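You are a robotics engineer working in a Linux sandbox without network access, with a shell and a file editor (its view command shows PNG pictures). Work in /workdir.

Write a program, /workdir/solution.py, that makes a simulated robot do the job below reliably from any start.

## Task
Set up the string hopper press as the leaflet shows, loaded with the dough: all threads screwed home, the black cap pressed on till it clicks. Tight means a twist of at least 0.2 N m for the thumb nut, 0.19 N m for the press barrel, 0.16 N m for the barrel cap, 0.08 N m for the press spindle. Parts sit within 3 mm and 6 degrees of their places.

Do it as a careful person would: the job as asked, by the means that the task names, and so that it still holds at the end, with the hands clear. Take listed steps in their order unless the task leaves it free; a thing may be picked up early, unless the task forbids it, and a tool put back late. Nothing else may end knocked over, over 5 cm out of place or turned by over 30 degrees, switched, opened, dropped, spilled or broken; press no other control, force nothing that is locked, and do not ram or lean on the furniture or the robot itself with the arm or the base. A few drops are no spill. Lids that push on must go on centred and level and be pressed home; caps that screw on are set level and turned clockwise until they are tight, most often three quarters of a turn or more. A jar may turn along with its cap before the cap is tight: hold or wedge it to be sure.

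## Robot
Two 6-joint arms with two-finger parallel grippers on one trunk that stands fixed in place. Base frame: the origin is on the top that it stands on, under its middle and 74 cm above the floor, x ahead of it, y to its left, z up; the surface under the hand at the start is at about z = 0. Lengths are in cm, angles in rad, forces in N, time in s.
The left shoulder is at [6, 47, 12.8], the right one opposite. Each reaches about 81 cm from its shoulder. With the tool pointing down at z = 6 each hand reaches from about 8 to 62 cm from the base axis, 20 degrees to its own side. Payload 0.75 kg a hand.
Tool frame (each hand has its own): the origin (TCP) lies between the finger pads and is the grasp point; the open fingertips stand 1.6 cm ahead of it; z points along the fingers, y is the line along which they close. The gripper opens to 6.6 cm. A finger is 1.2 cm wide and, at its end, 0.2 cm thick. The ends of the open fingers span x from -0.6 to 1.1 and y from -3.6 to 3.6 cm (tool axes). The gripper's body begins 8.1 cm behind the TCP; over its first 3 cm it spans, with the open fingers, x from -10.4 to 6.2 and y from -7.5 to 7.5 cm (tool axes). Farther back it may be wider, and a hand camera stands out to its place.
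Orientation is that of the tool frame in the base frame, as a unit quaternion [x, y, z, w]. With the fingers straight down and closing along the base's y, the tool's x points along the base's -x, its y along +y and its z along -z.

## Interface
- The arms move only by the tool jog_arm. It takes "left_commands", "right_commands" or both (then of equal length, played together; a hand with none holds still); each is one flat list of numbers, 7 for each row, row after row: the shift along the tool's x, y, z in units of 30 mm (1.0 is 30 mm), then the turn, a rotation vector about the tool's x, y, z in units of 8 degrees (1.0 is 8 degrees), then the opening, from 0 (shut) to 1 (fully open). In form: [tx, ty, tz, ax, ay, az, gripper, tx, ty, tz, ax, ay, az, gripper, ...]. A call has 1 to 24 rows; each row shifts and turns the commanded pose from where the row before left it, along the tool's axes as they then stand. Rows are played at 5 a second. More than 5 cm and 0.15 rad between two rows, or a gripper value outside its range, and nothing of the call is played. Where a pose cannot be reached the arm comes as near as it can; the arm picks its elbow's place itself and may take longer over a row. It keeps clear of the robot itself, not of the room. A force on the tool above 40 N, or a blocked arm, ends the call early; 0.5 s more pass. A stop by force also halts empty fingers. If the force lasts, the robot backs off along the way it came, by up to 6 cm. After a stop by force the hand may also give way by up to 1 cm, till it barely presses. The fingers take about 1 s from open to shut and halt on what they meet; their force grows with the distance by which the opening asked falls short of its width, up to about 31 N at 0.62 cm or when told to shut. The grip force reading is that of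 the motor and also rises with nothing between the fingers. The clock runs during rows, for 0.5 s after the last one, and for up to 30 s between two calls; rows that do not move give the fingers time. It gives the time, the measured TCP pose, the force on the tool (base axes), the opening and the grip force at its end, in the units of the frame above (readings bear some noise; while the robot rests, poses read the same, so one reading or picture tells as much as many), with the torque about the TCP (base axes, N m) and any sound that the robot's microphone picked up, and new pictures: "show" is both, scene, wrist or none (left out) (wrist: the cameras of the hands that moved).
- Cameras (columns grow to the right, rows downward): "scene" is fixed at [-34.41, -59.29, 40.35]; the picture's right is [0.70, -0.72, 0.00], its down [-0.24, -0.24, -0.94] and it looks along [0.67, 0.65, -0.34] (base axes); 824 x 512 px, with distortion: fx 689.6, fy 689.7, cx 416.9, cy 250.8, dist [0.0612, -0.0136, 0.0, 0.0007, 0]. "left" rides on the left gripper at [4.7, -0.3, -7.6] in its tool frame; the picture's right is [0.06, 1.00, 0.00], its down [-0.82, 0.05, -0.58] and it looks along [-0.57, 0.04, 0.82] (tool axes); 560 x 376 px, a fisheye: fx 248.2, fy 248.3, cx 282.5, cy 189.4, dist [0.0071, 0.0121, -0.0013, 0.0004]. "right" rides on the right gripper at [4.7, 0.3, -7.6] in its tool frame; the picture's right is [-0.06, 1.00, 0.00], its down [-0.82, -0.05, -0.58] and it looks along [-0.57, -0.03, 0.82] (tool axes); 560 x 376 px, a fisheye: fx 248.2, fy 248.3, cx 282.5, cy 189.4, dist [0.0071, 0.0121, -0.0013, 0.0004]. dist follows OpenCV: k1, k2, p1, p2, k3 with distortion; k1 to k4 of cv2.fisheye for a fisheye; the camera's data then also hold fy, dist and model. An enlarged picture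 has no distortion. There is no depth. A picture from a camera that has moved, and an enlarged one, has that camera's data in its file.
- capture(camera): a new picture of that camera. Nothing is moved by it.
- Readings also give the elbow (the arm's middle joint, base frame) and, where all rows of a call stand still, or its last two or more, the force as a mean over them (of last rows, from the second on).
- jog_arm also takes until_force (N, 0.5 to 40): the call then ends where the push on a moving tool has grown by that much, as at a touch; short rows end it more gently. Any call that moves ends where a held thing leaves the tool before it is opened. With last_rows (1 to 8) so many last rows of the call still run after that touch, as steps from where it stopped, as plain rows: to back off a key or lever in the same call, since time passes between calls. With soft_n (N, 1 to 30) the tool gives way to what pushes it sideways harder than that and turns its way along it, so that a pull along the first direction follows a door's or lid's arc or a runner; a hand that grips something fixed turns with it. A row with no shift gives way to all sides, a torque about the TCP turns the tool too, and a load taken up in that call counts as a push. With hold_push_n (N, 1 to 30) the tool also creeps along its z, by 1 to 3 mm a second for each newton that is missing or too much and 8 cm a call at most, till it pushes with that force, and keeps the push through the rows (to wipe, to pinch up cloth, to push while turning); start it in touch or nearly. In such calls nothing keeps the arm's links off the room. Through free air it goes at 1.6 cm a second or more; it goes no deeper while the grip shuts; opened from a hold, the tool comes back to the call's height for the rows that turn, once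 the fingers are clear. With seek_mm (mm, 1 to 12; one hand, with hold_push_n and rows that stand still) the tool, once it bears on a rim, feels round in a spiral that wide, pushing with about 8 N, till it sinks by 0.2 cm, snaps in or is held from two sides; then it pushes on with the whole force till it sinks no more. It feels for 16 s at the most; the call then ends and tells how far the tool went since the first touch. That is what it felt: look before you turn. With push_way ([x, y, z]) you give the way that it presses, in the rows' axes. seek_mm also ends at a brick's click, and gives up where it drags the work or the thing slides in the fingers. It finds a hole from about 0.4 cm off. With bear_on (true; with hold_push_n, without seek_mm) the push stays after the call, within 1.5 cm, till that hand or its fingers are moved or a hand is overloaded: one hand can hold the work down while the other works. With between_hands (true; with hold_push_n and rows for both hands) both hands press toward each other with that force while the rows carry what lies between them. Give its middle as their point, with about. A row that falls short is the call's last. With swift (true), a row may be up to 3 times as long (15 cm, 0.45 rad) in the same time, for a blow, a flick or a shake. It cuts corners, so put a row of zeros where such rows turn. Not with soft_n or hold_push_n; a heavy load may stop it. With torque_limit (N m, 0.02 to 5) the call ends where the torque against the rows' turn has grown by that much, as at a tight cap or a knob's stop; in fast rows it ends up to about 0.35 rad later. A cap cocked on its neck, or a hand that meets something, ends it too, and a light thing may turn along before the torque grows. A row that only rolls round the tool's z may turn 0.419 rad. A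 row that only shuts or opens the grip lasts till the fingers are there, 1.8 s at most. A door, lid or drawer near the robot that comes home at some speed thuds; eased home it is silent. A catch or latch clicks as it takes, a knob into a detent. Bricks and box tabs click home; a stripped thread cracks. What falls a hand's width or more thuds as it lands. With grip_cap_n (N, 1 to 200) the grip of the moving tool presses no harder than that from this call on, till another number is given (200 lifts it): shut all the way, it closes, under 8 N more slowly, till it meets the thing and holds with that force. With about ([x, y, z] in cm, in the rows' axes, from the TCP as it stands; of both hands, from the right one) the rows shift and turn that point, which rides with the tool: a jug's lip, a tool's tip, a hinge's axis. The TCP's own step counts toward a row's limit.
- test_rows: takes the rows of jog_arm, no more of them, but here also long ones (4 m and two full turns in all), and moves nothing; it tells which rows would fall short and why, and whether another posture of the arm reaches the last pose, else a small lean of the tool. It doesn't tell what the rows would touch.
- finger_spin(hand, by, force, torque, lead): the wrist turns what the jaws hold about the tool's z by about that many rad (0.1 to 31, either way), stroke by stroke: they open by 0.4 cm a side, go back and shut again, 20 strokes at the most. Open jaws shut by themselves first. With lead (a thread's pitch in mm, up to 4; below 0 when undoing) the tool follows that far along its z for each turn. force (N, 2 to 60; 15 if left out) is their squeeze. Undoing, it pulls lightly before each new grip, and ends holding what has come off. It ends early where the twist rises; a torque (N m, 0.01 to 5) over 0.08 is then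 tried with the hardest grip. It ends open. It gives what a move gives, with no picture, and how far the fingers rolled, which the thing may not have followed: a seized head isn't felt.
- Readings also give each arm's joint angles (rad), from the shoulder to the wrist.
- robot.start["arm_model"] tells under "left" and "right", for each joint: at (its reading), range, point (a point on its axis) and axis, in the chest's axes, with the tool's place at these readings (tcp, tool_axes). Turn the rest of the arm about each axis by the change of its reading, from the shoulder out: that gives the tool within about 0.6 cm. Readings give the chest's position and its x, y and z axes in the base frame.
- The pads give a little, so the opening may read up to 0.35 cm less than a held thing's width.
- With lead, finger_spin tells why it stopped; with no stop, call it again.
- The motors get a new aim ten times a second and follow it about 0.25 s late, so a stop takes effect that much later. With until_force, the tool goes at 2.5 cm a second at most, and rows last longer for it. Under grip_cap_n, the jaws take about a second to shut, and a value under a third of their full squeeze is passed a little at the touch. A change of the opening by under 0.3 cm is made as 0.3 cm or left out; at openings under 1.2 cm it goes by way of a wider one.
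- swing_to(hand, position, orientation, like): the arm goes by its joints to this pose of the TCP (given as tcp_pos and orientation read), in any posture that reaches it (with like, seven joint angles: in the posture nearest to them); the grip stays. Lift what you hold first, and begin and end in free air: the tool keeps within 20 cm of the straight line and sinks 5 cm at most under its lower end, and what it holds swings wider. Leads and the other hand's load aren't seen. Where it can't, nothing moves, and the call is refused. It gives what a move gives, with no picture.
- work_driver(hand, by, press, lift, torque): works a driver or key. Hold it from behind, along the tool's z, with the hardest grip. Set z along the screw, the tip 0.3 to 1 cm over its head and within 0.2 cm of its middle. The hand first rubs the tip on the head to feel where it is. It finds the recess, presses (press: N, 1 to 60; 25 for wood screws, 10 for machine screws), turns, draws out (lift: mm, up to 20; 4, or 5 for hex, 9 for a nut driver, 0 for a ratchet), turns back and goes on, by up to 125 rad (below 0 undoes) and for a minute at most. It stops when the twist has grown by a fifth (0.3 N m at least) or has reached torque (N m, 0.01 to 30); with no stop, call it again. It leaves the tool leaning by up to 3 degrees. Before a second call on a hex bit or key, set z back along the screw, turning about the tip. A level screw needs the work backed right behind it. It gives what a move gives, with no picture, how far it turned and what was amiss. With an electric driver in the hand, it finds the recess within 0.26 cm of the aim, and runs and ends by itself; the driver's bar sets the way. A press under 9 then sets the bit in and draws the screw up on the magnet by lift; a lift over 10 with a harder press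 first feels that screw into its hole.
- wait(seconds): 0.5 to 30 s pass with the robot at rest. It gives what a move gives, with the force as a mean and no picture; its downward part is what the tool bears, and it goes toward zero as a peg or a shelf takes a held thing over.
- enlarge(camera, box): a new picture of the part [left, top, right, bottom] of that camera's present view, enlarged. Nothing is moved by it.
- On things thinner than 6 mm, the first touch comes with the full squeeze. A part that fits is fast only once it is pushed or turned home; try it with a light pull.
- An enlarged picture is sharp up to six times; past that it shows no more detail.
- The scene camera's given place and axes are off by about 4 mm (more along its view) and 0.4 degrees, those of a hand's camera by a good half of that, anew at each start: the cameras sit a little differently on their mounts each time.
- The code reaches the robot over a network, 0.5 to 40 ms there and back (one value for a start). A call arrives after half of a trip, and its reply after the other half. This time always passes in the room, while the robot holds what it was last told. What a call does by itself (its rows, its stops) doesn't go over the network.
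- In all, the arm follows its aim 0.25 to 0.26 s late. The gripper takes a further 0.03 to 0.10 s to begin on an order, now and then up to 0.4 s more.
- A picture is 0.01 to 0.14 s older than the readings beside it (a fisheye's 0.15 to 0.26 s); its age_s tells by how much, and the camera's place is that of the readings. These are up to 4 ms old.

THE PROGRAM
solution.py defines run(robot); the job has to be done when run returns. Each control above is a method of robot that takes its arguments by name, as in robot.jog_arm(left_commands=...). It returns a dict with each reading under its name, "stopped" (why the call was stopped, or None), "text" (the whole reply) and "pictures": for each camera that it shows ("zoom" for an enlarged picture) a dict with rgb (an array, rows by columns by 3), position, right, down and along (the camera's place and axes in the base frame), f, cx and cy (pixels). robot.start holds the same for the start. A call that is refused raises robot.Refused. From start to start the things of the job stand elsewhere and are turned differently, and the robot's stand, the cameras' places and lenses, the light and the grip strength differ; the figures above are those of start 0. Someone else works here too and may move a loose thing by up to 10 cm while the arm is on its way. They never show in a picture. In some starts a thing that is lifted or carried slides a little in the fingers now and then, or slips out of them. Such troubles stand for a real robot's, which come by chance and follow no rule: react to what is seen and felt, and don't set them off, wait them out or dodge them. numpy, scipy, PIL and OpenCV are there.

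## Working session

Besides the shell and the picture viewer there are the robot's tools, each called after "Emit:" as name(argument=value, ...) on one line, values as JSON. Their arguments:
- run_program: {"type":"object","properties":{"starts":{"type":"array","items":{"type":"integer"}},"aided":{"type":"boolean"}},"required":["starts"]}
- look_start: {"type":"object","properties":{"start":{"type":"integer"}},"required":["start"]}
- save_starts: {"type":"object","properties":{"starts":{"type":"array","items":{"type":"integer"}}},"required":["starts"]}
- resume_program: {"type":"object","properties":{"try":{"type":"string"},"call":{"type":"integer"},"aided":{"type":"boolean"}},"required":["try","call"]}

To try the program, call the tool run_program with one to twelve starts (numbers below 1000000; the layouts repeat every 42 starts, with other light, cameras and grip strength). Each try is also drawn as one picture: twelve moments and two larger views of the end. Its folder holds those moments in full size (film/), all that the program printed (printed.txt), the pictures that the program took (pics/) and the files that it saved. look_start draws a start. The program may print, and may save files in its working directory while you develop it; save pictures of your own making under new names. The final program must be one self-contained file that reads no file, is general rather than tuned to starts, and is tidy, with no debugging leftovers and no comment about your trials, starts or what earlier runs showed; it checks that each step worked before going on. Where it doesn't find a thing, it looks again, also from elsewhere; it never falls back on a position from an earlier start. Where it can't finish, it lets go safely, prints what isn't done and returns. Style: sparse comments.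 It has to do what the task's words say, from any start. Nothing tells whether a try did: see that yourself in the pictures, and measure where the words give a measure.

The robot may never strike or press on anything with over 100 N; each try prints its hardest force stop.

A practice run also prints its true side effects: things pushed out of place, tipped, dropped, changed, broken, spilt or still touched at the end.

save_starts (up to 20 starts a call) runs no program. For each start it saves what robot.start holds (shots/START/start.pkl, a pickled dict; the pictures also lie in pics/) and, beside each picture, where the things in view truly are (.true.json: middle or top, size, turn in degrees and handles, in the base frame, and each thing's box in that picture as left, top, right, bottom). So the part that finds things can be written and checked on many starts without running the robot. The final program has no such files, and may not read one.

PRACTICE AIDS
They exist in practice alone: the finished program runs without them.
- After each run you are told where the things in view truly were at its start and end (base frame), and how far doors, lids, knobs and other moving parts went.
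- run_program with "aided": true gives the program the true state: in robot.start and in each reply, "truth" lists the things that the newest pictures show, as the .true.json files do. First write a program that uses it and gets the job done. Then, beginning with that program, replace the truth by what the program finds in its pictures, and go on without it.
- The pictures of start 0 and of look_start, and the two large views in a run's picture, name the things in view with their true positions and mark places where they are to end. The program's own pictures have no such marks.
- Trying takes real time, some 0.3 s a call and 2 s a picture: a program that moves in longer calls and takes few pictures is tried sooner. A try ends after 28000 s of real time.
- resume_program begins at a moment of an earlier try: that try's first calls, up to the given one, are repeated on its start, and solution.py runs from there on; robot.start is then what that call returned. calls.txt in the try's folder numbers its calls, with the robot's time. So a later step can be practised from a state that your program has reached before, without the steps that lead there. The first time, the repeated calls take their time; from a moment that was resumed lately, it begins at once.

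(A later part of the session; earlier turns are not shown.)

```bash
cd /workdir && cat src/a_geometry.py src/b_solids.py src/c_parts.py
```

```text
"""Assembles the string hopper press with two arms, guided by the hand cameras."""
import copy
import os
from collections import namedtuple

os.environ.setdefault("OPENBLAS_NUM_THREADS", "1")

import cv2
import numpy as np
from scipy.spatial.transform import Rotation

cv2.setNumThreads(1)
X, Y, Z = np.eye(3)
DEG = np.pi / 180
norm = np.linalg.norm


def unit(v):
    v = np.asarray(v, float)
    return v / (norm(v, axis=-1, keepdims=True) + 1e-12)


def cross(a, b):
    a, b = np.asarray(a), np.asarray(b)
    return a[..., [1, 2, 0]] * b[..., [2, 0, 1]] - a[..., [2, 0, 1]] * b[..., [1, 2, 0]]


def turn(vector):
    return cv2.Rodrigues(np.array(vector, float))[0]


def turn_vector(R):
    return Rotation.from_matrix(R[:3, :3]).as_rotvec()


def frame(R=None, p=None):
    M = np.eye(4)
    if R is not None:
        M[:3, :3] = R
    if p is not None:
        M[:3, 3] = p
    return M


def shift(x=0.0, y=0.0, z=0.0):
    return frame(p=(x, y, z))


def spin(angle, axis=Z):
    return frame(turn(axis * angle))


def inverse(M):
    return frame(M[:3, :3].T, -M[:3, :3].T @ M[:3, 3])


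def carry(M, points):
    return np.asarray(points, float) @ M[:3, :3].T + M[:3, 3]


def moved(M, by):
    return frame(M[:3, :3], M[:3, 3] + by)


def orthonormal(R):
    u, _, v = np.linalg.svd(R)
    return u @ v


def angle_between(a, b):
    return float(np.arctan2(norm(cross(a, b)), np.dot(a, b)))


def swing(a, b):
    """The shortest rotation that takes direction a to direction b."""
    axis = cross(a, b)
    if norm(axis) < 1e-9:
        axis = cross(a, X if abs(a[0]) < 0.9 else Y)
    return turn(unit(axis) * angle_between(a, b))


def heading(angle):
    return np.array([np.cos(angle), np.sin(angle), 0.0])


def wrap(angle, period=2 * np.pi):
    return (angle + period / 2) % period - period / 2


def difference(A, B):
    """Shift and turn, in the outer axes, that lead from frame B to frame A."""
    return np.r_[A[:3, 3] - B[:3, 3], turn_vector(A[:3, :3] @ B[:3, :3].T)]


def stepped(M, step):
    return frame(turn(step[3:]) @ M[:3, :3], M[:3, 3] + step[:3])


# ---------------------------------------------------------------- solids

class Lathe:
    """A solid of revolution about z; its outline runs anticlockwise in (r, z)."""

    def __init__(self, outline, faint=()):
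        self.v = np.array(outline, float)
        self.d = np.roll(self.v, -1, 0) - self.v
        self.length = norm(self.d, axis=1)
        self.n = self.d[:, ::-1] * [1, -1] / self.length[:, None]
        before = np.roll(self.n, 1, 0)
        self.bend = np.arctan2(before[:, 0] * self.n[:, 1] - before[:, 1] * self.n[:, 0],
                               (before * self.n).sum(1))
        self.sharp = abs(self.bend) > 0.42
        self.sharp[list(faint)] = False
        self.face = self.v[:, 0] + self.d[:, 0] / 2 > 1e-6
        self.low = np.array([-self.v[:, 0].max()] * 2 + [self.v[:, 1].min()])
        self.high = np.array([self.v[:, 0].max()] * 2 + [self.v[:, 1].max()])

    def edges(self, eye, step):
        """Creases and outlines seen from the eye: points, tangents, outward normals, tags."""
        r, z = self.v.T
        count = np.where(r > 0, np.maximum(8, 2 * np.pi * r / step), 0).astype(int)
        i = np.repeat(np.arange(len(r)), count)
        a = (np.arange(len(i)) - (np.cumsum(count) - count)[i] + 0.37 * i) / count[i] * 2 * np.pi
        c, s = np.cos(a), np.sin(a)
        sight = np.c_[eye[0] * c + eye[1] * s - r[i], eye[2] - z[i]]
        f0, f1 = (sight * self.n[i - 1]).sum(1) > 0, (sight * self.n[i]).sum(1) > 0
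        keep = (self.sharp[i] & f0 & f1) | ((self.bend[i] > 0) & (f0 != f1))
        i, c, s = i[keep], c[keep], s[keep]
        n = unit(self.n[i - 1] + self.n[i])
        rims = (np.c_[r[i] * c, r[i] * s, z[i]], np.c_[-s, c, 0 * c],
                np.c_[n[:, 0] * c, n[:, 0] * s, n[:, 1]], i + 0.0)
        cosine = ((self.n * self.v).sum(1) - self.n[:, 1] * eye[2]) / (self.n[:, 0] * np.hypot(*eye[:2]) + 1e-9)
        count = np.where(self.face & (abs(cosine) < 1) & (self.n[:, 0] > 0), self.length / step + 0.5, 0).astype(int)
        i = np.repeat(np.arange(len(r)), count)
        u = np.tile((np.arange(len(i)) - (np.cumsum(count) - count)[i] + 0.5) / count[i], 2)
        a = np.arctan2(eye[1], eye[0]) + np.r_[np.arccos(cosine[i]), -np.arccos(cosine[i])]
        i, c, s = np.tile(i, 2), np.cos(a), np.sin(a)
        p, d, n = self.v[i] + u[:, None] * self.d[i], self.d[i] / self.length[i, None], self.n[i]
        sides = [np.c_[w[:, 0] * c, w[:, 0] * s, w[:, 1]] for w in (p, d, n)] + [i + u]
        return [np.concatenate(pair) for pair in zip(rims, sides)]

    def first_hit(self, eye, rays):
        v, d, (nr, nz) = self.v[self.face], self.d[self.face], self.n[self.face].T
        c = nr * v[:, 0] + nz * (v[:, 1] - eye[2])
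        flat, mixed, own = (rays[:, :2] ** 2).sum(1)[:, None], (rays[:, :2] @ eye[:2])[:, None], eye[:2] @ eye[:2]
        up = rays[:, 2:]
        A, B, C = nr ** 2 * flat - (nz * up) ** 2 + 1e-12, nr ** 2 * mixed + nz * up * c, nr ** 2 * own - c ** 2
        root = np.sqrt(np.maximum(B * B - A * C, 0))
        best = np.inf
        for t in ((-B - root) / A, (-B + root) / A):
            r = np.sqrt(np.maximum(own + t * (2 * mixed + t * flat), 0)) - v[:, 0]
            z = eye[2] + t * up - v[:, 1]
            along = (r * d[:, 0] + z * d[:, 1]) / (d ** 2).sum(1)
            good = (t > 0) & (along >= 0) & (along <= 1) & (abs(r * nr + z * nz) < 1e-4)
            best = np.minimum(best, np.where(good, t, np.inf).min(1))
        return best

    def distance(self, points):
        q = np.c_[np.hypot(points[:, 0], points[:, 1]), points[:, 2]][:, None] - self.v
        u = np.clip((q * self.d).sum(2) / self.length ** 2, 0, 1)
        gap = norm(q - u[..., None] * self.d, axis=2)[:, self.face].min(1)
        z = q[..., 1]
        crossed = ((z > 0) != (z > self.d[:, 1])) & (q[..., 0] < z * self.d[:, 0] / (self.d[:, 1] + 1e-12))
        return np.where(crossed.sum(1) % 2, -gap, gap)


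def slab(eye, rays, low, high):
    a, b = (low - eye) / (rays + 1e-12), (high - eye) / (rays + 1e-12)
    near, far = np.minimum(a, b).max(1), np.maximum(a, b).min(1)
    return np.where((near < far) & (far > 0), near, np.inf)


class Block:
    def __init__(self, low, high, drawn=True):
        self.low, self.high, self.drawn = np.array(low, float), np.array(high, float), drawn

    def edges(self, eye, step):
        found = [[np.zeros((0, 3))] * 3 + [np.zeros(0)]]
        ends = self.low, self.high
        for k in range(3 * self.drawn):
            i, j = (k + 1) % 3, (k + 2) % 3
            count = max(1, int((self.high[k] - self.low[k]) / step))
            for a, b in ((0, 0), (0, 1), (1, 0), (1, 1)):
                if (eye[i] - ends[a][i]) * (a - 0.5) > 0 or (eye[j] - ends[b][j]) * (b - 0.5) > 0:
                    p, t, n = np.zeros((3, count, 3))
                    p[:, k] = self.low[k] + (np.arange(count) + 0.5) / count * (self.high[k] - self.low[k])
                    p[:, i], p[:, j], t[:, k], n[:, i], n[:, j] = ends[a][i], ends[b][j], 1, a - 0.5, b - 0.5
                    found.append([p, t, n, np.zeros(count)])
        return [np.concatenate(column) for column in zip(*found)]

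    def first_hit(self, eye, rays):
        return slab(eye, rays, self.low, self.high)

    def distance(self, points):
        out = np.maximum(self.low - points, points - self.high)
        return norm(np.maximum(out, 0), axis=1) + np.minimum(out.max(1), 0)


class Wire:
    """A line drawn on a face that looks toward `out`."""

    def __init__(self, corners, out=Z):
        self.corners, self.out = np.array(corners, float), unit(out)
        self.low, self.high = self.corners.min(0), self.corners.max(0)

    def edges(self, eye, step):
        d = np.diff(self.corners, axis=0)
        ends = np.r_[0, np.cumsum(norm(d, axis=1))]
        count = max(6, int(ends[-1] / step))
        tag = np.interp((np.arange(count) + 0.5) / count * ends[-1], ends, np.arange(len(ends)))
        i = tag.astype(int)
        return [self.corners[i] + d[i] * (tag - i)[:, None], unit(d[i]), np.tile(self.out, (count, 1)), tag]

    def first_hit(self, eye, rays):
        return np.full(len(rays), np.inf)

    def distance(self, points):
        return np.full(len(points), np.inf)


class Squashed:
    """A solid made thinner by a factor along one direction."""

    def __init__(self, solid, way, factor):
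        self.solid, self.low, self.high = solid, solid.low, solid.high
        self.squash, self.stretch = (np.eye(3) + (k - 1) * np.outer(way, way) for k in (factor, 1 / factor))

    def edges(self, eye, step):
        p, t, n, tag = self.solid.edges(eye @ self.stretch, step)
        return p @ self.squash, unit(t @ self.squash), unit(n @ self.stretch), tag

    def first_hit(self, eye, rays):
        return self.solid.first_hit(eye @ self.stretch, rays @ self.stretch)


CORNERS = np.indices((2, 2, 2)).reshape(3, -1).T
COLOURS = [None, "brass", "steel", "white", "red", "black"]


class Shape:
    """Several solids, each in a frame of its own."""

    def __init__(self, *pieces, colour=None):
        self.pieces = [(p, np.eye(4), colour) if not isinstance(p, tuple) else (*p, colour)[:3] for p in pieces]
        corners = np.array([carry(M, np.where(CORNERS, solid.high, solid.low)) for solid, M, _ in self.pieces])
        self.boxes = np.stack([corners.min(1), corners.max(1)], 1)
        self.low, self.high = corners.min((0, 1)), corners.max((0, 1))
        self.corners = np.where(CORNERS, self.high, self.low)
        self.middle, self.radius = (self.low + self.high) / 2, norm(self.high - self.low) / 2

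    def placed(self, M):
        return Shape(*[(solid, M @ own, colour) for solid, own, colour in self.pieces])

    def __add__(self, other):
        return Shape(*self.pieces, *other.pieces)

    def first_hit(self, eye, rays):
        best = np.full(len(rays), np.inf)
        for solid, M, _ in self.pieces:
            o, d = (eye - M[:3, 3]) @ M[:3, :3], rays @ M[:3, :3]
            near = np.flatnonzero(slab(o, d, solid.low - 0.01, solid.high + 0.01) < best)
            if len(near):
                best[near] = np.minimum(best[near], solid.first_hit(o, d[near]))
        return best

    def edges(self, eye, step):
        found = []
        for k, (solid, M, colour) in enumerate(self.pieces):
            p, t, n, tag = solid.edges((eye - M[:3, 3]) @ M[:3, :3], step)
            found.append([carry(M, p), t @ M[:3, :3].T, n @ M[:3, :3].T, tag + 100 * k,
                          np.full(len(p), COLOURS.index(colour))])
        p, t, n, tag, colour = [np.concatenate(column) for column in zip(*found)]
        behind = self.first_hit(eye, p + 0.02 * n - eye)
        t *= np.where((cross(p - eye, t) * n).sum(1) > 0, 1, -1)[:, None]
        seen = behind > 1
        return p[seen], t[seen], np.where(np.isinf(behind), colour, 0)[seen], tag[seen]

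    def distance(self, points, within=3.0):
        best = np.full(len(points), within, float)
        low, high = points - best[:, None], points + best[:, None]
        close = ((self.boxes[:, 0] < high.max(0)) & (self.boxes[:, 1] > low.min(0))).all(1)
        for k in np.flatnonzero(close):
            (solid, M, _), box = self.pieces[k], self.boxes[k]
            near = np.flatnonzero((low[:, 2] < box[1, 2]) & (high[:, 0] > box[0, 0]) & (low[:, 0] < box[1, 0])
                                  & (high[:, 1] > box[0, 1]) & (low[:, 1] < box[1, 1]))
            if len(near):
                best[near] = np.minimum(best[near], solid.distance((points[near] - M[:3, 3]) @ M[:3, :3]))
        return best


# ---------------------------------------------------------------- the kit (cm)

PLATE, POST_TOP, STUD_TOP, POST_SPAN = 2.2, 7.0, 9.0, 7.2
AXIS = shift(0, 2.9, 0)
POSTS = [AXIS @ shift(side * POST_SPAN) for side in (-1, 1)]
NESTS = {name: shift(x, -5.7, PLATE) for name, x in (("star disc", -6.6), ("ribbon disc", 0), ("noodle disc", 6.6))}


def ring(r):
    return Lathe([(r, 0), (r + 0.335, 0), (r + 0.335, 0.275), (r + 0.29, 0.275), (r, 0.03)], faint=range(5))


POST = Lathe([(0, PLATE), (1.29, PLATE), (1.29, 2.5), (0.79, 2.78), (0.79, POST_TOP), (0.36, POST_TOP),
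              (0.36, 8.9), (0.3, STUD_TOP), (0, STUD_TOP)], faint=(2, 5, 6))
FITTINGS = ([(ring(2.115), M) for M in NESTS.values()] + [(ring(3.718), AXIS @ shift(z=PLATE))]
            + [(POST, M) for M in POSTS])
BASE = Shape(*FITTINGS, colour="brass")
PLATE_SOLID = Shape(Block((-10.5, -9.4, 0), (10.5, 9.4, PLATE)))


def circle(r, at=(0, 0), count=24):
    a = np.arange(count) * 2 * np.pi / count
    return np.c_[np.cos(a), np.sin(a)] * r + at


def figure(corners, z):
    return Wire(np.c_[corners, np.full(len(corners), z)][np.r_[:len(corners), 0]])


def square(half):
    return half * np.array([(1, 1), (-1, 1), (-1, -1), (1, -1)])


CUP = Lathe([(0, 0), (1.92, 0), (2.0, 0.08), (2.0, 1.08), (1.79, 1.08), (1.79, 0.28), (0, 0.28)], faint=[1])
STAR = circle(1, count=12) * np.tile([[1.17], [0.504]], (6, 1))
SLOT = square(1) * (1.105, 0.135) + (0, 0.4)
SHAPES = {
    "star disc": Shape(CUP, figure(STAR, 0.3), colour="brass"),
    "ribbon disc": Shape(CUP, figure(SLOT, 0.3), figure(-SLOT, 0.3), colour="brass"),
    "noodle disc": Shape(CUP, *[figure(circle(0.36, at), 0.3) for at in circle(0.88, count=3)], colour="brass"),
    "steel disc": Shape(CUP),
    "saucer": Shape(Lathe([(0, 0), (3.31, 0), (4.37, 1.13), (4.6, 2.0), (4.49, 2.0), (4.27, 1.17), (3.25, 0.1), (0, 0.1)],
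                          faint=(2, 5))),
    "bridge": Shape(Block((-8.8, -2.79, 0), (8.8, 2.79, 0.48)),
                    Lathe([(1.74, 0.48), (2.51, 0.48), (2.51, 1.41), (2.2, 1.41), (2.08, 1.29), (2.08, 0.91), (1.74, 0.91)],
                          faint=(0, 4, 5)),
                    *[figure(circle(0.47, (x, 0)), 0.48) for x in (-POST_SPAN, POST_SPAN)], colour="brass"),
    "nut": Shape(Lathe([(0.55, 0), (0.79, 0), (0.79, 0.6), (1.4, 0.6), (1.4, 1.8), (0.416, 1.8), (0.416, 0.13)]),
                 colour="brass"),
    "dough": Shape(Lathe([(0, 0), (1.35, 0), (1.62, 0.15), (1.7, 0.5), (1.7, 4.3), (1.62, 4.65), (1.35, 4.8), (0, 4.8)],
                         faint=range(8)), colour="white"),
    "barrel": Shape(Lathe([(2.59, 0), (2.85, 0), (2.85, 1.41), (2.4, 1.41), (2.4, 8.54), (2.2, 8.54), (2.09, 8.4),
                           (2.09, 1.0), (2.59, 1.0)]), colour="brass"),
    "piston": Shape(Lathe([(0, 0), (1.83, 0), (2.01, 0.19), (2.01, 1.23), (0.7, 1.23), (0.7, 2.83), (0, 2.83)],
                          faint=(1, 2)), colour="brass"),
    "cap": Shape(Lathe([(2.5, 0), (2.85, 0), (2.85, 1.72), (1.3, 1.72), (1.3, 3.32), (0.93, 3.32), (0.735, 3.12),
                        (0.735, 1.1), (2.5, 1.1)]), colour="brass"),
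    "spindle": Shape(Lathe([(0, 0), (0.47, 0), (0.675, 0.2), (0.675, 4.37), (1.38, 4.37), (1.38, 5.77), (0, 5.77)]),
                     Block((-0.48, -0.48, 5.77), (0.48, 0.48, 7.33)),
                     Lathe([(0, 7.33), (0.295, 7.33), (0.295, 8.13), (0.17, 8.28), (0, 8.28)]), colour="brass"),
    "wheel": Shape(Lathe(circle(0.48, (3.62, 0.5), 16)), Lathe([(0, 0), (1.305, 0), (1.305, 1.56), (0, 1.56)]),
                   Block((-3.2, -0.29, 0.26), (3.2, 0.29, 0.68)), Block((-0.29, -3.2, 0.26), (0.29, 3.2, 0.68)),
                   figure(square(0.543), 1.56), colour="red"),
    "black cap": Shape(Lathe([(0.36, 0), (1.0, 0), (1.0, 1.31), (0.7, 1.62), (0, 1.62), (0, 1.1), (0.36, 1.1)]),
                       colour="black"),
}
FOLDS = {"star disc": 6, "ribbon disc": 2, "noodle disc": 3, "bridge": 2, "spindle": 4, "wheel": 4}
```

```bash
cd /workdir && cat src/d_view.py src/e_arm.py
```

```text
# ---------------------------------------------------------------- pictures

class View:
    """One picture; `pose` is the camera's frame in the base frame."""

    def __init__(self, picture):
        self.rgb = picture["rgb"]
        self.pose = frame(orthonormal(np.array([picture[k] for k in ("right", "down", "along")]).T),
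                          picture["position"])
        self.f = np.array([picture["f"], picture.get("fy", picture["f"])])
        self.centre = np.array([picture["cx"], picture["cy"]])
        self.fisheye = np.array(picture["dist"][:4]) if picture.get("model") == "fisheye" else None
        self.size = np.array(self.rgb.shape[1::-1])
        self.free = np.ones(self.rgb.shape[:2], np.uint8)
        self.tensors = {}

    def reduced(self, factor):
        if factor not in self.tensors:
            small = self.tensors[factor] = copy.copy(self)
            small.size, small.f, small.centre = self.size // factor, self.f / factor, (self.centre + 0.5) / factor - 0.5
            small.rgb, small.free = (cv2.resize(m[:small.size[1] * factor, :small.size[0] * factor], small.size,
                                                interpolation=cv2.INTER_AREA) for m in (self.rgb, self.free))
            small.tensors = {}
        return self.tensors[factor]

    def bulge(self, angle):
        return 1 + np.polyval(np.r_[self.fisheye[::-1], 0], angle ** 2)

    def pixels(self, points):
        """Points in the camera's axes to pixels."""
        if self.fisheye is None:
            return points[..., :2] / np.maximum(points[..., 2:], 1e-3) * self.f + self.centre
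        r = norm(points[..., :2], axis=-1, keepdims=True) + 1e-9
        angle = np.arctan2(r, points[..., 2:])
        return points[..., :2] / r * angle * self.bulge(angle) * self.f + self.centre

    def rays(self, pixels):
        flat = (np.asarray(pixels, float) - self.centre) / self.f
        if self.fisheye is None:
            return unit(np.concatenate([flat, np.ones_like(flat[..., :1])], -1))
        angle = r = norm(flat, axis=-1, keepdims=True) + 1e-9
        for _ in range(6):
            angle = r / self.bulge(angle)
        return np.concatenate([flat / r * np.sin(angle), np.cos(angle)], -1)

    def project(self, points):
        return self.pixels(carry(inverse(self.pose), points))

    def ground(self, pixels, z):
        rays, eye = self.rays_out(pixels), self.pose[:3, 3]
        return eye + rays * ((z - eye[2]) / np.minimum(rays[..., 2], -1e-3))[..., None]

    def shows(self, pixels, border=3):
        inside = ((pixels > border) & (pixels < self.size - 1 - border)).all(-1)
        u = np.clip(pixels, 0, self.size - 1).astype(int)
        return inside & (self.free[u[..., 1], u[..., 0]] > 0)

    def rays_out(self, pixels):
        return self.rays(pixels) @ self.pose[:3, :3].T

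    def light(self, blur):
        """The logarithms of red, green and blue."""
        if ("light", blur) not in self.tensors:
            self.tensors["light", blur] = cv2.split(cv2.GaussianBlur(np.log(self.rgb.astype(np.float32) + 14), (0, 0), blur))
        return self.tensors["light", blur]

    def sample(self, picture, points):
        """A picture's values at a grid of points, and where they are seen."""
        pixels = self.project(points).astype(np.float32)
        return cv2.remap(picture, pixels, None, cv2.INTER_LINEAR), self.shows(pixels)

    def tensor(self, blur=1.0):
        """Colour structure tensor (xx, xy, yy) in units of the picture's usual grain."""
        if blur not in self.tensors:
            r, g, b = self.light(blur)
            light = cv2.merge([(r + g + b) / 3, (r - b) * 0.8, (r + b) * 0.6 - g * 1.2])
            gx, gy = (cv2.Sobel(light, cv2.CV_32F, *d, scale=blur / 8) for d in ((1, 0), (0, 1)))
            J = cv2.merge([cv2.transform(m, np.ones((1, 3))) for m in (gx * gx, gx * gy, gy * gy)])
            usual = np.median((J[::4, ::4, 0] + J[::4, ::4, 2])[self.rgb[::4, ::4].max(2) > 40], overwrite_input=True)
            self.tensors[blur] = J / np.float32(np.clip(np.nan_to_num(usual) * 9, 0.012 ** 2, 0.03 ** 2))
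        return self.tensors[blur]

    def tint(self, colour, blur):
        if (colour, blur) not in self.tensors:
            r, g, b = self.light(blur)
            self.tensors[colour, blur] = {
                "brass": lambda: g - b + 1.5 * np.maximum(g - 5.2, 0), "steel": lambda: b - r, "red": lambda: r - g,
                "white": lambda: b, "black": lambda: -r}[colour]()
        return self.tensors[colour, blur]

    def responses(self, blur, spread):
        """Edge strength across each of eight directions, thickened by `spread` pixels."""
        if (blur, spread) not in self.tensors:
            J, maps = self.tensor(blur), []
            for a in np.arange(8) * np.pi / 8:
                c, s = np.cos(2 * a), np.sin(2 * a)
                lead = np.maximum(cv2.transform(J, np.array([[1.25 * c - 0.25, 2.5 * s, -1.25 * c - 0.25]])), 0)
                m = cv2.dilate(lead / (lead + 1), np.ones((spread, spread), np.uint8))
                m = cv2.GaussianBlur(m, (0, 0), spread / 3)
                maps.append(np.where(self.free > 0, m - 0.6 * cv2.blur(m, (8 * spread, 8 * spread)), 0))
            self.tensors[blur, spread] = np.array(maps, np.float32)
        return self.tensors[blur, spread]


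def outline(view, shape, pose, spacing, others=None):
    """Visible edges of a shape: points, pixels, outward normals, and the colour inside its contour."""
    local = inverse(pose) @ view.pose
    eye = local[:3, 3]
    p, t, colour, tag = shape.edges(eye, spacing * norm(eye - shape.middle) / view.f[0])
    back = inverse(local)
    pixels = view.pixels(carry(back, p))
    along = view.pixels(carry(back, p + 0.01 * t)) - pixels
    points = carry(pose, p)
    keep = view.shows(pixels)
    if others is not None and keep.any():
        behind = others.first_hit(view.pose[:3, 3], points - view.pose[:3, 3])
        keep &= behind > 0.995
        colour = np.where(np.isinf(behind), colour, 0)
    return points[keep], pixels[keep], unit(along[keep, ::-1] * [-1, 1]), colour[keep], tag[keep]


def peaks(view, pixels, normals, colour, reach, blur):
    """Edge peaks along each normal: their offsets in pixels and their strengths from 0 to 1."""
    steps = np.arange(-reach, reach + 0.1, 0.5 * blur)
    at = (pixels[:, None] + steps[:, None] * normals[:, None]).astype(np.float32)
    J = cv2.remap(view.tensor(blur), at, None, cv2.INTER_LINEAR)
    nx, ny = normals[:, :1], normals[:, 1:]
    across = J[..., 0] * nx * nx + 2 * J[..., 1] * nx * ny + J[..., 2] * ny * ny
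    lead = np.maximum(across - 5 * (J[..., 0] + J[..., 2] - across), 0)[:, 1:-1]
    e = np.sqrt(np.maximum(across, 0))
    a, b, c = e[:, :-2], e[:, 1:-1], e[:, 2:]
    top = (b > a) & (b >= c) & view.shows(at[:, 1:-1], 1)
    offsets = steps[1:-1] + 0.25 * blur * np.where(top, (a - c) / np.minimum(a - 2 * b + c, -1e-9), 0)
    strength = np.where(top, lead / (lead + 1), 0)
    for k in set(colour) - {0}:
        tint = cv2.remap(view.tint(COLOURS[k], blur), at[colour == k], None, cv2.INTER_LINEAR)
        strength[colour == k] *= np.clip(0.3 + 12 * (tint[:, :-2] - tint[:, 2:]), 0.05, 1)
    best = np.argsort(-strength * np.exp(-0.5 * (offsets / reach) ** 2), 1)[:, :5]
    return np.take_along_axis(offsets, best, 1), np.take_along_axis(strength, best, 1)


def sensitivity(view, points, normals, about):
    """How far each edge point moves along its normal for a shift and a turn about a point."""
    local = carry(inverse(view.pose), points)
    here = view.pixels(local)
    push = np.stack([((view.pixels(local + 1e-3 * axis) - here) * normals).sum(1) for axis in (X, Y, Z)], 1)
    push = push @ view.pose[:3, :3].T * 1e3
    return np.c_[push, cross(points - about, push)]


class Fit:
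    def __init__(self, pose, score=0.0, count=0, information=None):
        self.pose, self.score, self.count = pose, score, count
        self.information = np.zeros((6, 6)) if information is None else information

    def merit(self):
        return (self.score - 0.1) * np.sqrt(self.count)


def belief(pose, place, angle, axes=None):
    """Information matrix for a frame known to within `place` cm and `angle` rad along its own axes."""
    R = pose[:3, :3] if axes is None else axes
    information = np.zeros((6, 6))
    information[:3, :3] = R @ np.diag(np.ones(3) / np.square(place)) @ R.T
    information[3:, 3:] = R @ np.diag(np.ones(3) / np.square(angle)) @ R.T
    return information


def refine(views, shape, pose, prior, slack=6.0, others=None, anchor=None, spacing=5.0, finest=0.9):
    """Pulls a shape's edges onto those of the pictures, from `slack` pixels off."""
    anchor = pose if anchor is None else anchor
    sigma, result = max(slack, finest), Fit(pose)
    for last in range(2):
        while True:
            blur = 2.0 if sigma > 4.5 else 1.0
            found = []
            for view in views:
                points, pixels, normals, colour, _ = outline(view, shape, pose, spacing, others)
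                if len(points):
                    found.append((sensitivity(view, points, normals, pose[:3, 3]),
                                  *peaks(view, pixels, normals, colour, 2.5 * sigma + 2, blur)))
            if sum(len(f[0]) for f in found) < 12:
                return Fit(pose)
            J, offsets, strength = [np.concatenate(column) for column in zip(*found)]
            step, off = np.zeros(6), difference(pose, anchor)
            trust = min(0.25, 60 / len(J)) / sigma ** 2
            for _ in range(6):
                miss = offsets - (J @ step)[:, None]
                like = strength * np.exp(-0.5 * (miss / sigma) ** 2)
                share = like / (like.sum(1, keepdims=True) + 0.25)
                information = (J.T * share.sum(1)) @ J * trust
                step += np.linalg.solve(information + prior, J.T @ (share * miss).sum(1) * trust - prior @ (off + step))
            pose = stepped(pose, step)
            result = Fit(pose, float(like.max(1).mean()), len(J), information)
            if sigma <= finest:
                break
            sigma = max(finest, sigma * 0.6)
    return result


def search(view, shape, poses, reach, others=None, stride=3, keep=3, spacing=7.0):
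    """Slides each guess over the picture by up to `reach` pixels and returns the best ones."""
    maps = view.responses(1.0 if stride < 4 else 2.0, stride + 1 - stride % 2 + 2)
    pad = int(reach) + stride
    padded = np.pad(maps, ((0, 0), (pad, pad), (pad, pad)))
    width, area = padded.shape[2], padded[0].size
    steps = np.arange(-(int(reach) // stride), int(reach) // stride + 1) * stride
    du, dv = (g.ravel() for g in np.meshgrid(steps, steps))
    found = []
    for pose in poses:
        _, pixels, normals, colour, _ = outline(view, shape, pose, spacing, others)
        count = len(pixels)
        if count < 12:
            continue
        if count > 240:
            some = np.linspace(0, count - 1, 240).astype(int)
            pixels, normals = pixels[some], normals[some]
        way = np.round(np.arctan2(normals[:, 1], normals[:, 0]) / (np.pi / 8)).astype(int) % 8
        u, v = np.round(pixels + pad).astype(int).T
        score = padded.take((way * area + v * width + u)[:, None] + dv * width + du).mean(0)
        score -= 0.04 * (du ** 2 + dv ** 2) / max(reach, 1) ** 2
        k, middle = score.argmax(), pixels.mean(0)
        slide = view.pose @ frame(swing(view.rays(middle), view.rays(middle + [du[k], dv[k]]))) @ inverse(view.pose)
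        found.append((Fit(slide @ pose, float(score[k]), count), pose))
    return sorted(found, key=lambda f: -f[0].score * f[0].count ** 0.3)[:keep]


def match(views, shape, guesses, place, angle, others=None, axes=None, keep=3):
    """The best fit of a shape that lies about `place` cm and `angle` rad from one of the guesses."""
    view, best = views[-1], Fit(guesses[0])
    scale = view.f[0] / norm(carry(guesses[0], shape.middle) - view.pose[:3, 3])
    reach = min(2.5 * np.max(place) * scale + 3, 150)
    stride = 2 if reach < 20 else 3 if reach < 45 else 5
    for start, guess in search(view, shape, guesses, reach, others, stride, keep):
        fit = refine(views, shape, start.pose, belief(guess, place, angle, axes), stride + 2.5, others, guess)
        best = max(best, fit, key=Fit.merit)
    return best


# ---------------------------------------------------------------- arms

class Trouble(Exception):
    """A step went wrong and may be tried again."""


UPPER_ARM, FOREARM, HAND, CROOK, WIDEST = 30.585, 29.97, 19.97, 0.1958, 6.6
LOWEST = np.array([-3.0, -1.75, 0.36, -2.2, 0.2, -3.0])
HIGHEST = np.array([3.0, 1.17, 3.0, 2.2, 2.16, 3.0])
LEVERS = np.array([45.0, 45, 35, 20, 20, 8])


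def about(angle, i, j):
    R = np.zeros(np.shape(angle) + (3, 3))
    R[..., i, i] = R[..., j, j] = np.cos(angle)
    R[..., j, i], R[..., i, j], R[..., 3 - i - j, 3 - i - j] = np.sin(angle), -np.sin(angle), 1
    return R


def about_y(angle):
    return about(angle, 2, 0)


def about_z(angle):
    return about(angle, 0, 1)


class Arm:
    """One arm. Joints are as the motors read them; poses are where the tool truly is."""

    def __init__(self, robot, hand, arms):
        self.robot, self.hand, self.arms = robot, hand, arms
        self.side = 1 if hand == "left" else -1
        self.signs = np.array([-self.side, 1, 1, -self.side, 1, -self.side])
        self.shoulder = np.add(robot.start["arm_model"][hand]["point"][1], robot.start["chest position"])
        self.faults = np.zeros(FAULTS.shape)
        self.read(robot.start)
        self.lens = View(robot.start["pictures"][hand])
        self.bracket = inverse(self.bare(self.q)[0]) @ self.lens.pose
        self.aim, self.drift, self.synced = self.q.copy(), np.zeros(6), False
        self.opening = self.gap / WIDEST
        self.load, self.clicked = None, False

    @property
    def mount(self):
        return frame(turn(self.faults[13:]), self.faults[10:13]) @ self.bracket

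    def read(self, reply):
        key = self.hand + "_"
        if key + "joint angles" not in reply:
            return
        q = np.delete(reply[key + "joint angles"], 2) * self.signs
        J = self.jacobian(q)[:3]
        miss = reply[key + "tcp_pos"] - self.bare(q)[0][:3, 3]
        self.q = q + J.T @ np.linalg.solve(J @ J.T + 1500 * np.eye(3), miss)
        self.gap, self.squeeze = reply[key + "finger_gap"], reply[key + "finger_force"]
        self.force = np.array(reply.get(key + "mean force", reply[key + "ft_force"]))
        self.twist = -np.dot(reply[key + "torque"], self.bare(q)[0][:3, 2])

    def bare(self, q):
        """Tool frames, elbows and wrists for ideal joints."""
        q = np.asarray(q, float)
        swivel = about_z(q[..., 0])
        elbow = self.shoulder + UPPER_ARM * (swivel @ about_y(q[..., 1] + CROOK))[..., 2]
        R = swivel @ about_y(q[..., 1] + q[..., 2])
        wrist = elbow + FOREARM * R[..., 2]
        R = R @ about_z(q[..., 3]) @ about_y(q[..., 4]) @ about_z(q[..., 5])
< truncated lines 309-319 >
...(self, q):
        M = self.bare(q + 1e-5 * np.eye(7, 6, -1))[0]
        w = (M[1:, :3, :3] @ M[0, :3, :3].T)[:, [2, 0, 1], [1, 2, 0]]
        return np.c_[M[1:, :3, 3] - M[0, :3, 3], w].T * 1e5

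    def solve(self, M):
        """Joints for true tool poses, and whether they lie within the arm's range."""
        M = np.asarray(M)
        w = M[..., :3, 3] - HAND * M[..., :3, 2] - self.shoulder
        swivel = np.arctan2(w[..., 1], w[..., 0])
        bend = np.arccos(np.clip(((w ** 2).sum(-1) - UPPER_ARM ** 2 - FOREARM ** 2) / (2 * UPPER_ARM * FOREARM), -1, 1))
        upper = (np.arctan2(norm(w[..., :2], axis=-1), w[..., 2])
                 - np.arctan2(FOREARM * np.sin(bend), UPPER_ARM + FOREARM * np.cos(bend)))
        R = np.swapaxes(about_z(swivel) @ about_y(upper + bend), -1, -2) @ M[..., :3, :3]
        ideal = np.stack([swivel, upper - CROOK, bend + CROOK, np.arctan2(R[..., 1, 2], R[..., 0, 2]),
                          np.arccos(np.clip(R[..., 2, 2], -1, 1)), np.arctan2(R[..., 2, 1], -R[..., 2, 0])], -1)
        q = ideal
        for _ in range(3):
            q = q + ideal - self.true_joints(q)
        return q, ((q > LOWEST) & (q < HIGHEST)).all(-1) & (bend > 0.05)

    def call(self, name, **arguments):
        try:
            reply = getattr(self.robot, name)(**arguments)
        except self.robot.Refused as refusal:
            raise Trouble(f"{name} was refused: {refusal}") from None
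        for arm in self.arms:
            arm.read(reply)
        self.clicked |= any(line.startswith("heard") and ("snap" in line or "click" in line)
                            for line in reply["text"].split("\n"))
        return reply

    def lose_aim(self):
        self.aim, self.drift, self.synced = self.q.copy(), np.zeros(6), False

    def sync(self):
        """In free air: names the present pose as the commanded one, so that it is known again."""
        if not self.synced:
            aim = self.q + self.play(self.q).mean(0)
            M = self.bare(aim)[0]
            self.call("swing_to", hand=self.hand, position=M[:3, 3].tolist(),
                      orientation=Rotation.from_matrix(M[:3, :3]).as_quat().tolist(),
                      like=np.insert(aim * self.signs, 2, 0).tolist())
            self.aim, self.drift, self.synced = aim, np.zeros(6), True

    def play(self, q):
        """By how much the aim has to lead each joint before it slides down and before it slides up."""
        reach = UPPER_ARM * np.sin(q[1] + CROOK) + FOREARM * np.sin(q[1] + q[2])
        return 1e-3 * np.array([[-3, -8 - 0.72 * reach, -14, -3.5, -5, -4], [3, 0, 0, 3.5, 5, 4]])

    def send(self, aims, **options):
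        """Plays joint aims as rows, one each fifth of a second."""
        reply = None
        while len(aims):
            rows, here, last = [], self.bare(self.aim)[0], self.aim
            while len(aims) and len(rows) < 24:
                for share in 0.7 ** np.arange(12):
                    aim = last + share * (aims[0] - last)
                    step = inverse(here) @ self.bare(aim)[0]
                    if norm(step[:3, 3]) < 4.8 and norm(turn_vector(step)) < 0.147:
                        break
                aims = aims[1:] if share == 1 else aims
                rows.append([*(step[:3, 3] / 3), *(turn_vector(step) / (8 * DEG)), self.opening])
                here, last = here @ step, aim
            reply = self.call("jog_arm", **{self.hand + "_commands": np.ravel(rows).tolist()}, **options)
            self.aim = last
            if reply["stopped"] or "as far as the arm can" in reply["text"]:
                self.lose_aim()
                raise Trouble(f"the {self.hand} arm was stopped: {reply['stopped'] or 'out of reach'}")
        return reply

    def follow(self, path, speed=3.0, **options):
        """Moves through joint waypoints at up to `speed` cm a row, leading each joint by its friction."""
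        points = [self.q]
        for q in path:
            points += list(np.linspace(points[-1], q, 2 + int(abs(q - points[-1]).max() / 0.03))[1:])
        points = np.array(points)
        M = self.bare(points)[0]
        turns = Rotation.from_matrix(np.swapaxes(M[1:, :3, :3], 1, 2) @ M[:-1, :3, :3]).magnitude()
        cost = np.r_[0, np.cumsum(np.maximum(norm(np.diff(M[:, :3, 3], axis=0), axis=1) / speed, turns / 0.135) + 1e-9)]
        count = int(cost[-1] + 1)
        pace = np.r_[0.3, 0.7, np.ones(count - 2), 0.7, 0.3] if count > 2 else np.ones(count)
        marks = np.cumsum(pace) / pace.sum() * cost[-1]
        aims, lead, before = [], self.aim - self.q, self.q
        for q in np.stack([np.interp(marks, cost, joint) for joint in points.T], 1):
            low, high = self.play(q) + self.drift
            lead = np.where(q - before > 3e-4, high, np.where(q - before < -3e-4, low, np.clip(lead, low, high)))
            aims.append(q + lead)
            before = q
        return self.send(aims + aims[-1:], **options)

    def line(self, goal, speed=1.5, **options):
        start = self.tool()
        step = difference(goal, start)
        shares = np.linspace(0, 1, 2 + int(norm(step[:3]) / 1.5 + norm(step[3:]) / 0.15))[1:]
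        path, reached = self.solve([stepped(start, share * step) for share in shares])
        if not reached[-1] or abs(np.diff(np.r_[[self.q], path], axis=0)).max() > 1.0:
            raise Trouble("a straight move leaves the arm's range")
        return self.follow(path, speed, **options)

    def roll(self, angle, rate=0.4, **options):
        """Turns the last joint alone; tells whether a rising twist ended the turn."""
        count = int(abs(angle) / rate) + 1
        rows = [[0, 0, 0, 0, 0, angle / count / (8 * DEG), self.opening]] * count
        for first in range(0, count, 24):
            reply = self.call("jog_arm", **{self.hand + "_commands": np.ravel(rows[first:first + 24]).tolist()}, **options)
            if reply["stopped"]:
                self.lose_aim()
                return True
        self.aim = self.aim + angle * np.eye(6)[5]
        return False

    def rest(self, rows=1):
        """Takes the strain off the joints, so that they stop creeping."""
        return self.send([self.q + self.play(self.q).mean(0) + self.drift] * rows)

    def settle(self, goal, point=(0, 0, 0), across=0.05, along=0.1, angle=0.01, tries=10, way=Z):
        """Nudges a few joints at a time until a point of the tool is at its goal."""
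        stalls, edge = np.zeros(6), np.zeros(6)
        subsets = np.indices((2,) * 6).reshape(6, -1).T[1:]
        W = np.diag([1 / across] * 3 + [1 / angle] * 3)
        W[:3, :3] += np.outer(way, way) * (1 / along - 1 / across)
        for attempt in range(tries + 1):
            here = self.tool()
            miss = W @ difference(goal @ frame(p=point), here @ frame(p=point))
            if norm(miss) < 1.25 or attempt == tries:
                return norm(miss) < 2.5
            J = self.jacobian(self.q)
            J[:3] += cross(J[3:].T, here[:3, :3] @ point).T
            A = (W @ J) * subsets[:, None, :]
            At = np.swapaxes(A, 1, 2)
            steps = np.linalg.solve(At @ A + 300 * np.eye(6), (At @ miss)[..., None])
            scatter = (A ** 2).sum((1, 2)) * 0.0007 ** 2
            want = steps[np.argmin((((A @ steps)[..., 0] - miss) ** 2).sum(1) + scatter), :, 0]
            low, high = self.play(self.q) + self.drift
            middle, width, ways, before = (low + high) / 2, (high - low) / 2, np.sign(want), self.q
            lead = np.where(ways == edge, self.aim - before + ways * stalls * 0.12 * width,
                            middle + ways * width * np.where(abs(want) > 0.006, 0.9, 0.65))
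            lead = np.clip(np.where(ways == 0, middle, lead), middle - 4 * width, middle + 4 * width)
            self.send([before + want + lead] * 2)
            slid = (self.q - before) * ways > 0.001
            self.drift += np.where(slid, 0.2 * (self.aim - self.q - middle - ways * width), 0)
            stalls, edge = np.where(slid | (ways != edge), 0, stalls) + (~slid), ways

    def grip(self, gap, force=None, rows=1):
        self.opening = float(np.clip(gap / WIDEST, 0, 1))
        return self.send([self.aim] * rows, **({} if force is None else {"grip_cap_n": force}))

    def picture(self, points=None, margin=8, smallest=70):
        """A fisheye picture, or an enlarged one of the box round some points."""
        if points is None:
            view = View(self.call("capture", camera=self.hand)["pictures"][self.hand])
        else:
            self.lens.pose = self.tool() @ self.mount
            pixels = np.clip(self.lens.project(points), 0, self.lens.size)
            half = np.clip(np.ptp(pixels, axis=0).max() / 2 + margin, smallest / 2, 150)
            middle = np.clip((pixels.min(0) + pixels.max(0)) / 2, half, self.lens.size - half)
            box = np.r_[middle - half, middle + half].round().astype(int).tolist()
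            view = View(self.call("enlarge", camera=self.hand, box=box)["pictures"]["zoom"])
        return self.masked(view, self.q, self.gap)

    def masked(self, view, q, gap):
        """Gives a view its true pose and marks what the fingers and the rim of the lens hide."""
        view.pose, view.q, view.gap, view.arm = self.tool(q) @ self.mount, q, gap, self
        hidden = np.zeros_like(view.free)
        for side in (-1, 1):
            for corners in FINGER_COVER:
                line = np.concatenate(np.linspace(corners, np.roll(corners, -1, 0), 8, axis=1))
                pixels = view.pixels(carry(inverse(self.mount), (line + (0, gap / 2, 0)) * (1, side, 1)))
                cv2.fillPoly(hidden, [np.clip(pixels, -2e4, 2e4).round().astype(np.int32)], 1)
        if view.fisheye is not None:
            rows, columns = np.indices(hidden.shape)
            hidden[np.hypot(columns - view.centre[0], rows - view.centre[1]) > 1.09 * view.f[0]] = 1
        view.free = 1 - cv2.dilate(hidden, np.ones((5, 5), np.uint8))
        return view

    def sight_fingers(self):
        """Finds the camera's true place on the hand from the outlines of the open fingers."""
        self.grip(WIDEST, rows=2)
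        lines, views = finger_lines(self.gap), [self.picture()]
        for side in (-1, 1):
            corners = np.array([(1, 0, 1.6), (2, 1.0, -2.5), (-0.6, -0.7, -1)]) + (0, self.gap / 2, 0)
            views.append(self.picture(carry(self.tool(), corners * (1, side, 1)), 14))
        for view in views:
            view.pose, view.free = self.mount, np.ones_like(view.free)
        wide = views[0]
        points, _, normals, _, _ = outline(wide, lines, np.eye(4), 5.0)
        shifts = np.mgrid[-0.9:0.91:0.06, -0.9:0.91:0.06, -1.4:1.41:0.2].reshape(3, -1).T
        pixels = wide.pixels(carry(inverse(self.mount), points) + shifts[:, None])
        light = cv2.GaussianBlur(np.log(wide.rgb[..., 0] + np.float32(14)), (0, 0), 1.0)
        inside, outside = (cv2.remap(light, (pixels + k * normals).astype(np.float32), None, cv2.INTER_LINEAR)
                           for k in (-2, 2))
        guess = frame(p=self.mount[:3, :3] @ shifts[np.clip(outside - inside, -0.2, 0.5).mean(1).argmax()])
        fit = refine(views[1:], lines, guess, belief(guess, 0.5, 0.003), 7.0, spacing=8.0)
        if fit.score > 0.5:
            self.bracket = inverse(fit.pose) @ self.mount
        return fit.score > 0.5


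FINGER_COVER = [np.array(corners) for corners in (
    [(0.82, 0, 1.5), (0.82, 0.2, 1.5), (2.0, 2.7, -4.2), (2.7, 3.3, -5.2), (-0.2, 5.5, -9.5), (-3.4, 2, -9),
     (-2.9, 0.62, -5.4), (-0.18, 0, 1.5)],
    [(0.82, 0, 1.5), (2.7, 0.5, -4.6), (3.3, 0.7, -5.4), (3.3, 3.0, -5.4), (1.8, 4.5, -9), (0.8, 0.5, -9), (-2.9, 0.62, -5.4)])]


def finger_lines(gap):
    edges = (([(0.82, 0.188, 1.5), (1.98, 2.638, -4.2)], (1, 1, 0.3)), ([(-0.18, 0, 1.5), (-2.55, 0.664, -5)], -Y),
             ([(0.82, 0, 1.5), (-0.18, 0, 1.5)], Z - Y))
    return Shape(*[Wire(np.add(ends, (0, gap / 2, 0)) * (1, side, 1), np.multiply(out, (1, side, 1)))
                   for ends, out in edges for side in (-1, 1)], colour="black")


# likely sizes of six joint offsets, the sag of four joints, and the camera's shift and turn on the hand
FAULTS = np.array([0.02, 0.02, 0.02, 0.05, 0.03, 0.05, 0.015, 0.012, 0.015, 0.008, 0.025, 0.02, 0.05, 0.004, 0.004, 0.002])


def fault_terms(q):
    """How each fault of the arm shows in each joint."""
    upper, fore = q[..., 1] + CROOK, q[..., 1] + q[..., 2]
    sf, cf, s3, c3, s4, c4 = (f(a) for a in (fore, q[..., 3], q[..., 4]) for f in (np.sin, np.cos))
    hand = cf * c3 * s4 + sf * c4
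    terms = np.zeros(q.shape[:-1] + (6, len(FAULTS)))
    terms[..., :6] = np.eye(6)
    terms[..., 1, 6], terms[..., 2, 7] = np.sin(upper) + 0.7 * sf + 0.2 * hand - 1, sf + 0.3 * hand - 1
    terms[..., 3, 8], terms[..., 4, 9] = -sf * s3 * s4, sf * c3 * c4 + cf * s4
    return terms


class Sightings:
    """Views of the base, from which the faults of both arms are worked out."""

    def __init__(self, arms):
        self.arms, self.seen, self.places = arms, [], []

    def add(self, view, fit, anew=False):
        if anew or not self.places:
            self.places.append(np.r_[fit.pose[:2, 3], np.arctan2(fit.pose[1, 0], fit.pose[0, 0])])
        spread = np.linalg.inv(fit.information + 1e-3 * np.eye(6)) + np.diag([0.06 ** 2] * 3 + [0.003 ** 2] * 3)
        self.seen.append((self.arms.index(view.arm), len(self.places) - 1, view.q, inverse(view.pose) @ fit.pose,
                          np.linalg.cholesky(np.linalg.inv(spread)).T))

    def solve(self):
        """Returns where the base stands."""
        size = len(FAULTS)
        x = np.concatenate([arm.faults for arm in self.arms] + self.places)
        prior = np.r_[1 / FAULTS, 1 / FAULTS, np.full(len(x) - 2 * size, 1e-3)] ** 2
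        for _ in range(4):
            H, g = np.diag(prior), -prior * x * (np.arange(len(x)) < 2 * size)
            for k, epoch, q, relative, weight in self.seen:
                arm, own, place = self.arms[k], slice(k * size, (k + 1) * size), 2 * size + 3 * epoch
                joints = arm.true_joints(q, x[own])
                tool = arm.bare(joints)[0]
                seen = tool @ frame(turn(x[own][13:]), x[own][10:13]) @ arm.bracket @ relative
                miss = weight @ difference(shift(*x[place:place + 2]) @ spin(x[place + 2]), seen)
                slope, J = np.zeros((6, len(x))), arm.jacobian(joints) @ fault_terms(q)
                J[:3, 10:13] = J[3:, 13:] = tool[:3, :3]
                J[:3] += cross(J[3:].T, seen[:3, 3] - tool[:3, 3]).T
                slope[:, own], slope[[0, 1, 5], place + np.arange(3)] = J, -1
                slope, trust = weight @ slope, 1 / (1 + miss @ miss / 30)
                H, g = H + trust * slope.T @ slope, g + trust * slope.T @ miss
            x = x + np.linalg.solve(H, g)
        for k, arm in enumerate(self.arms):
            arm.faults = x[k * size:(k + 1) * size]
        self.places = list(x[2 * size:].reshape(-1, 3))
        return shift(*x[-3:-1]) @ spin(x[-1])
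```

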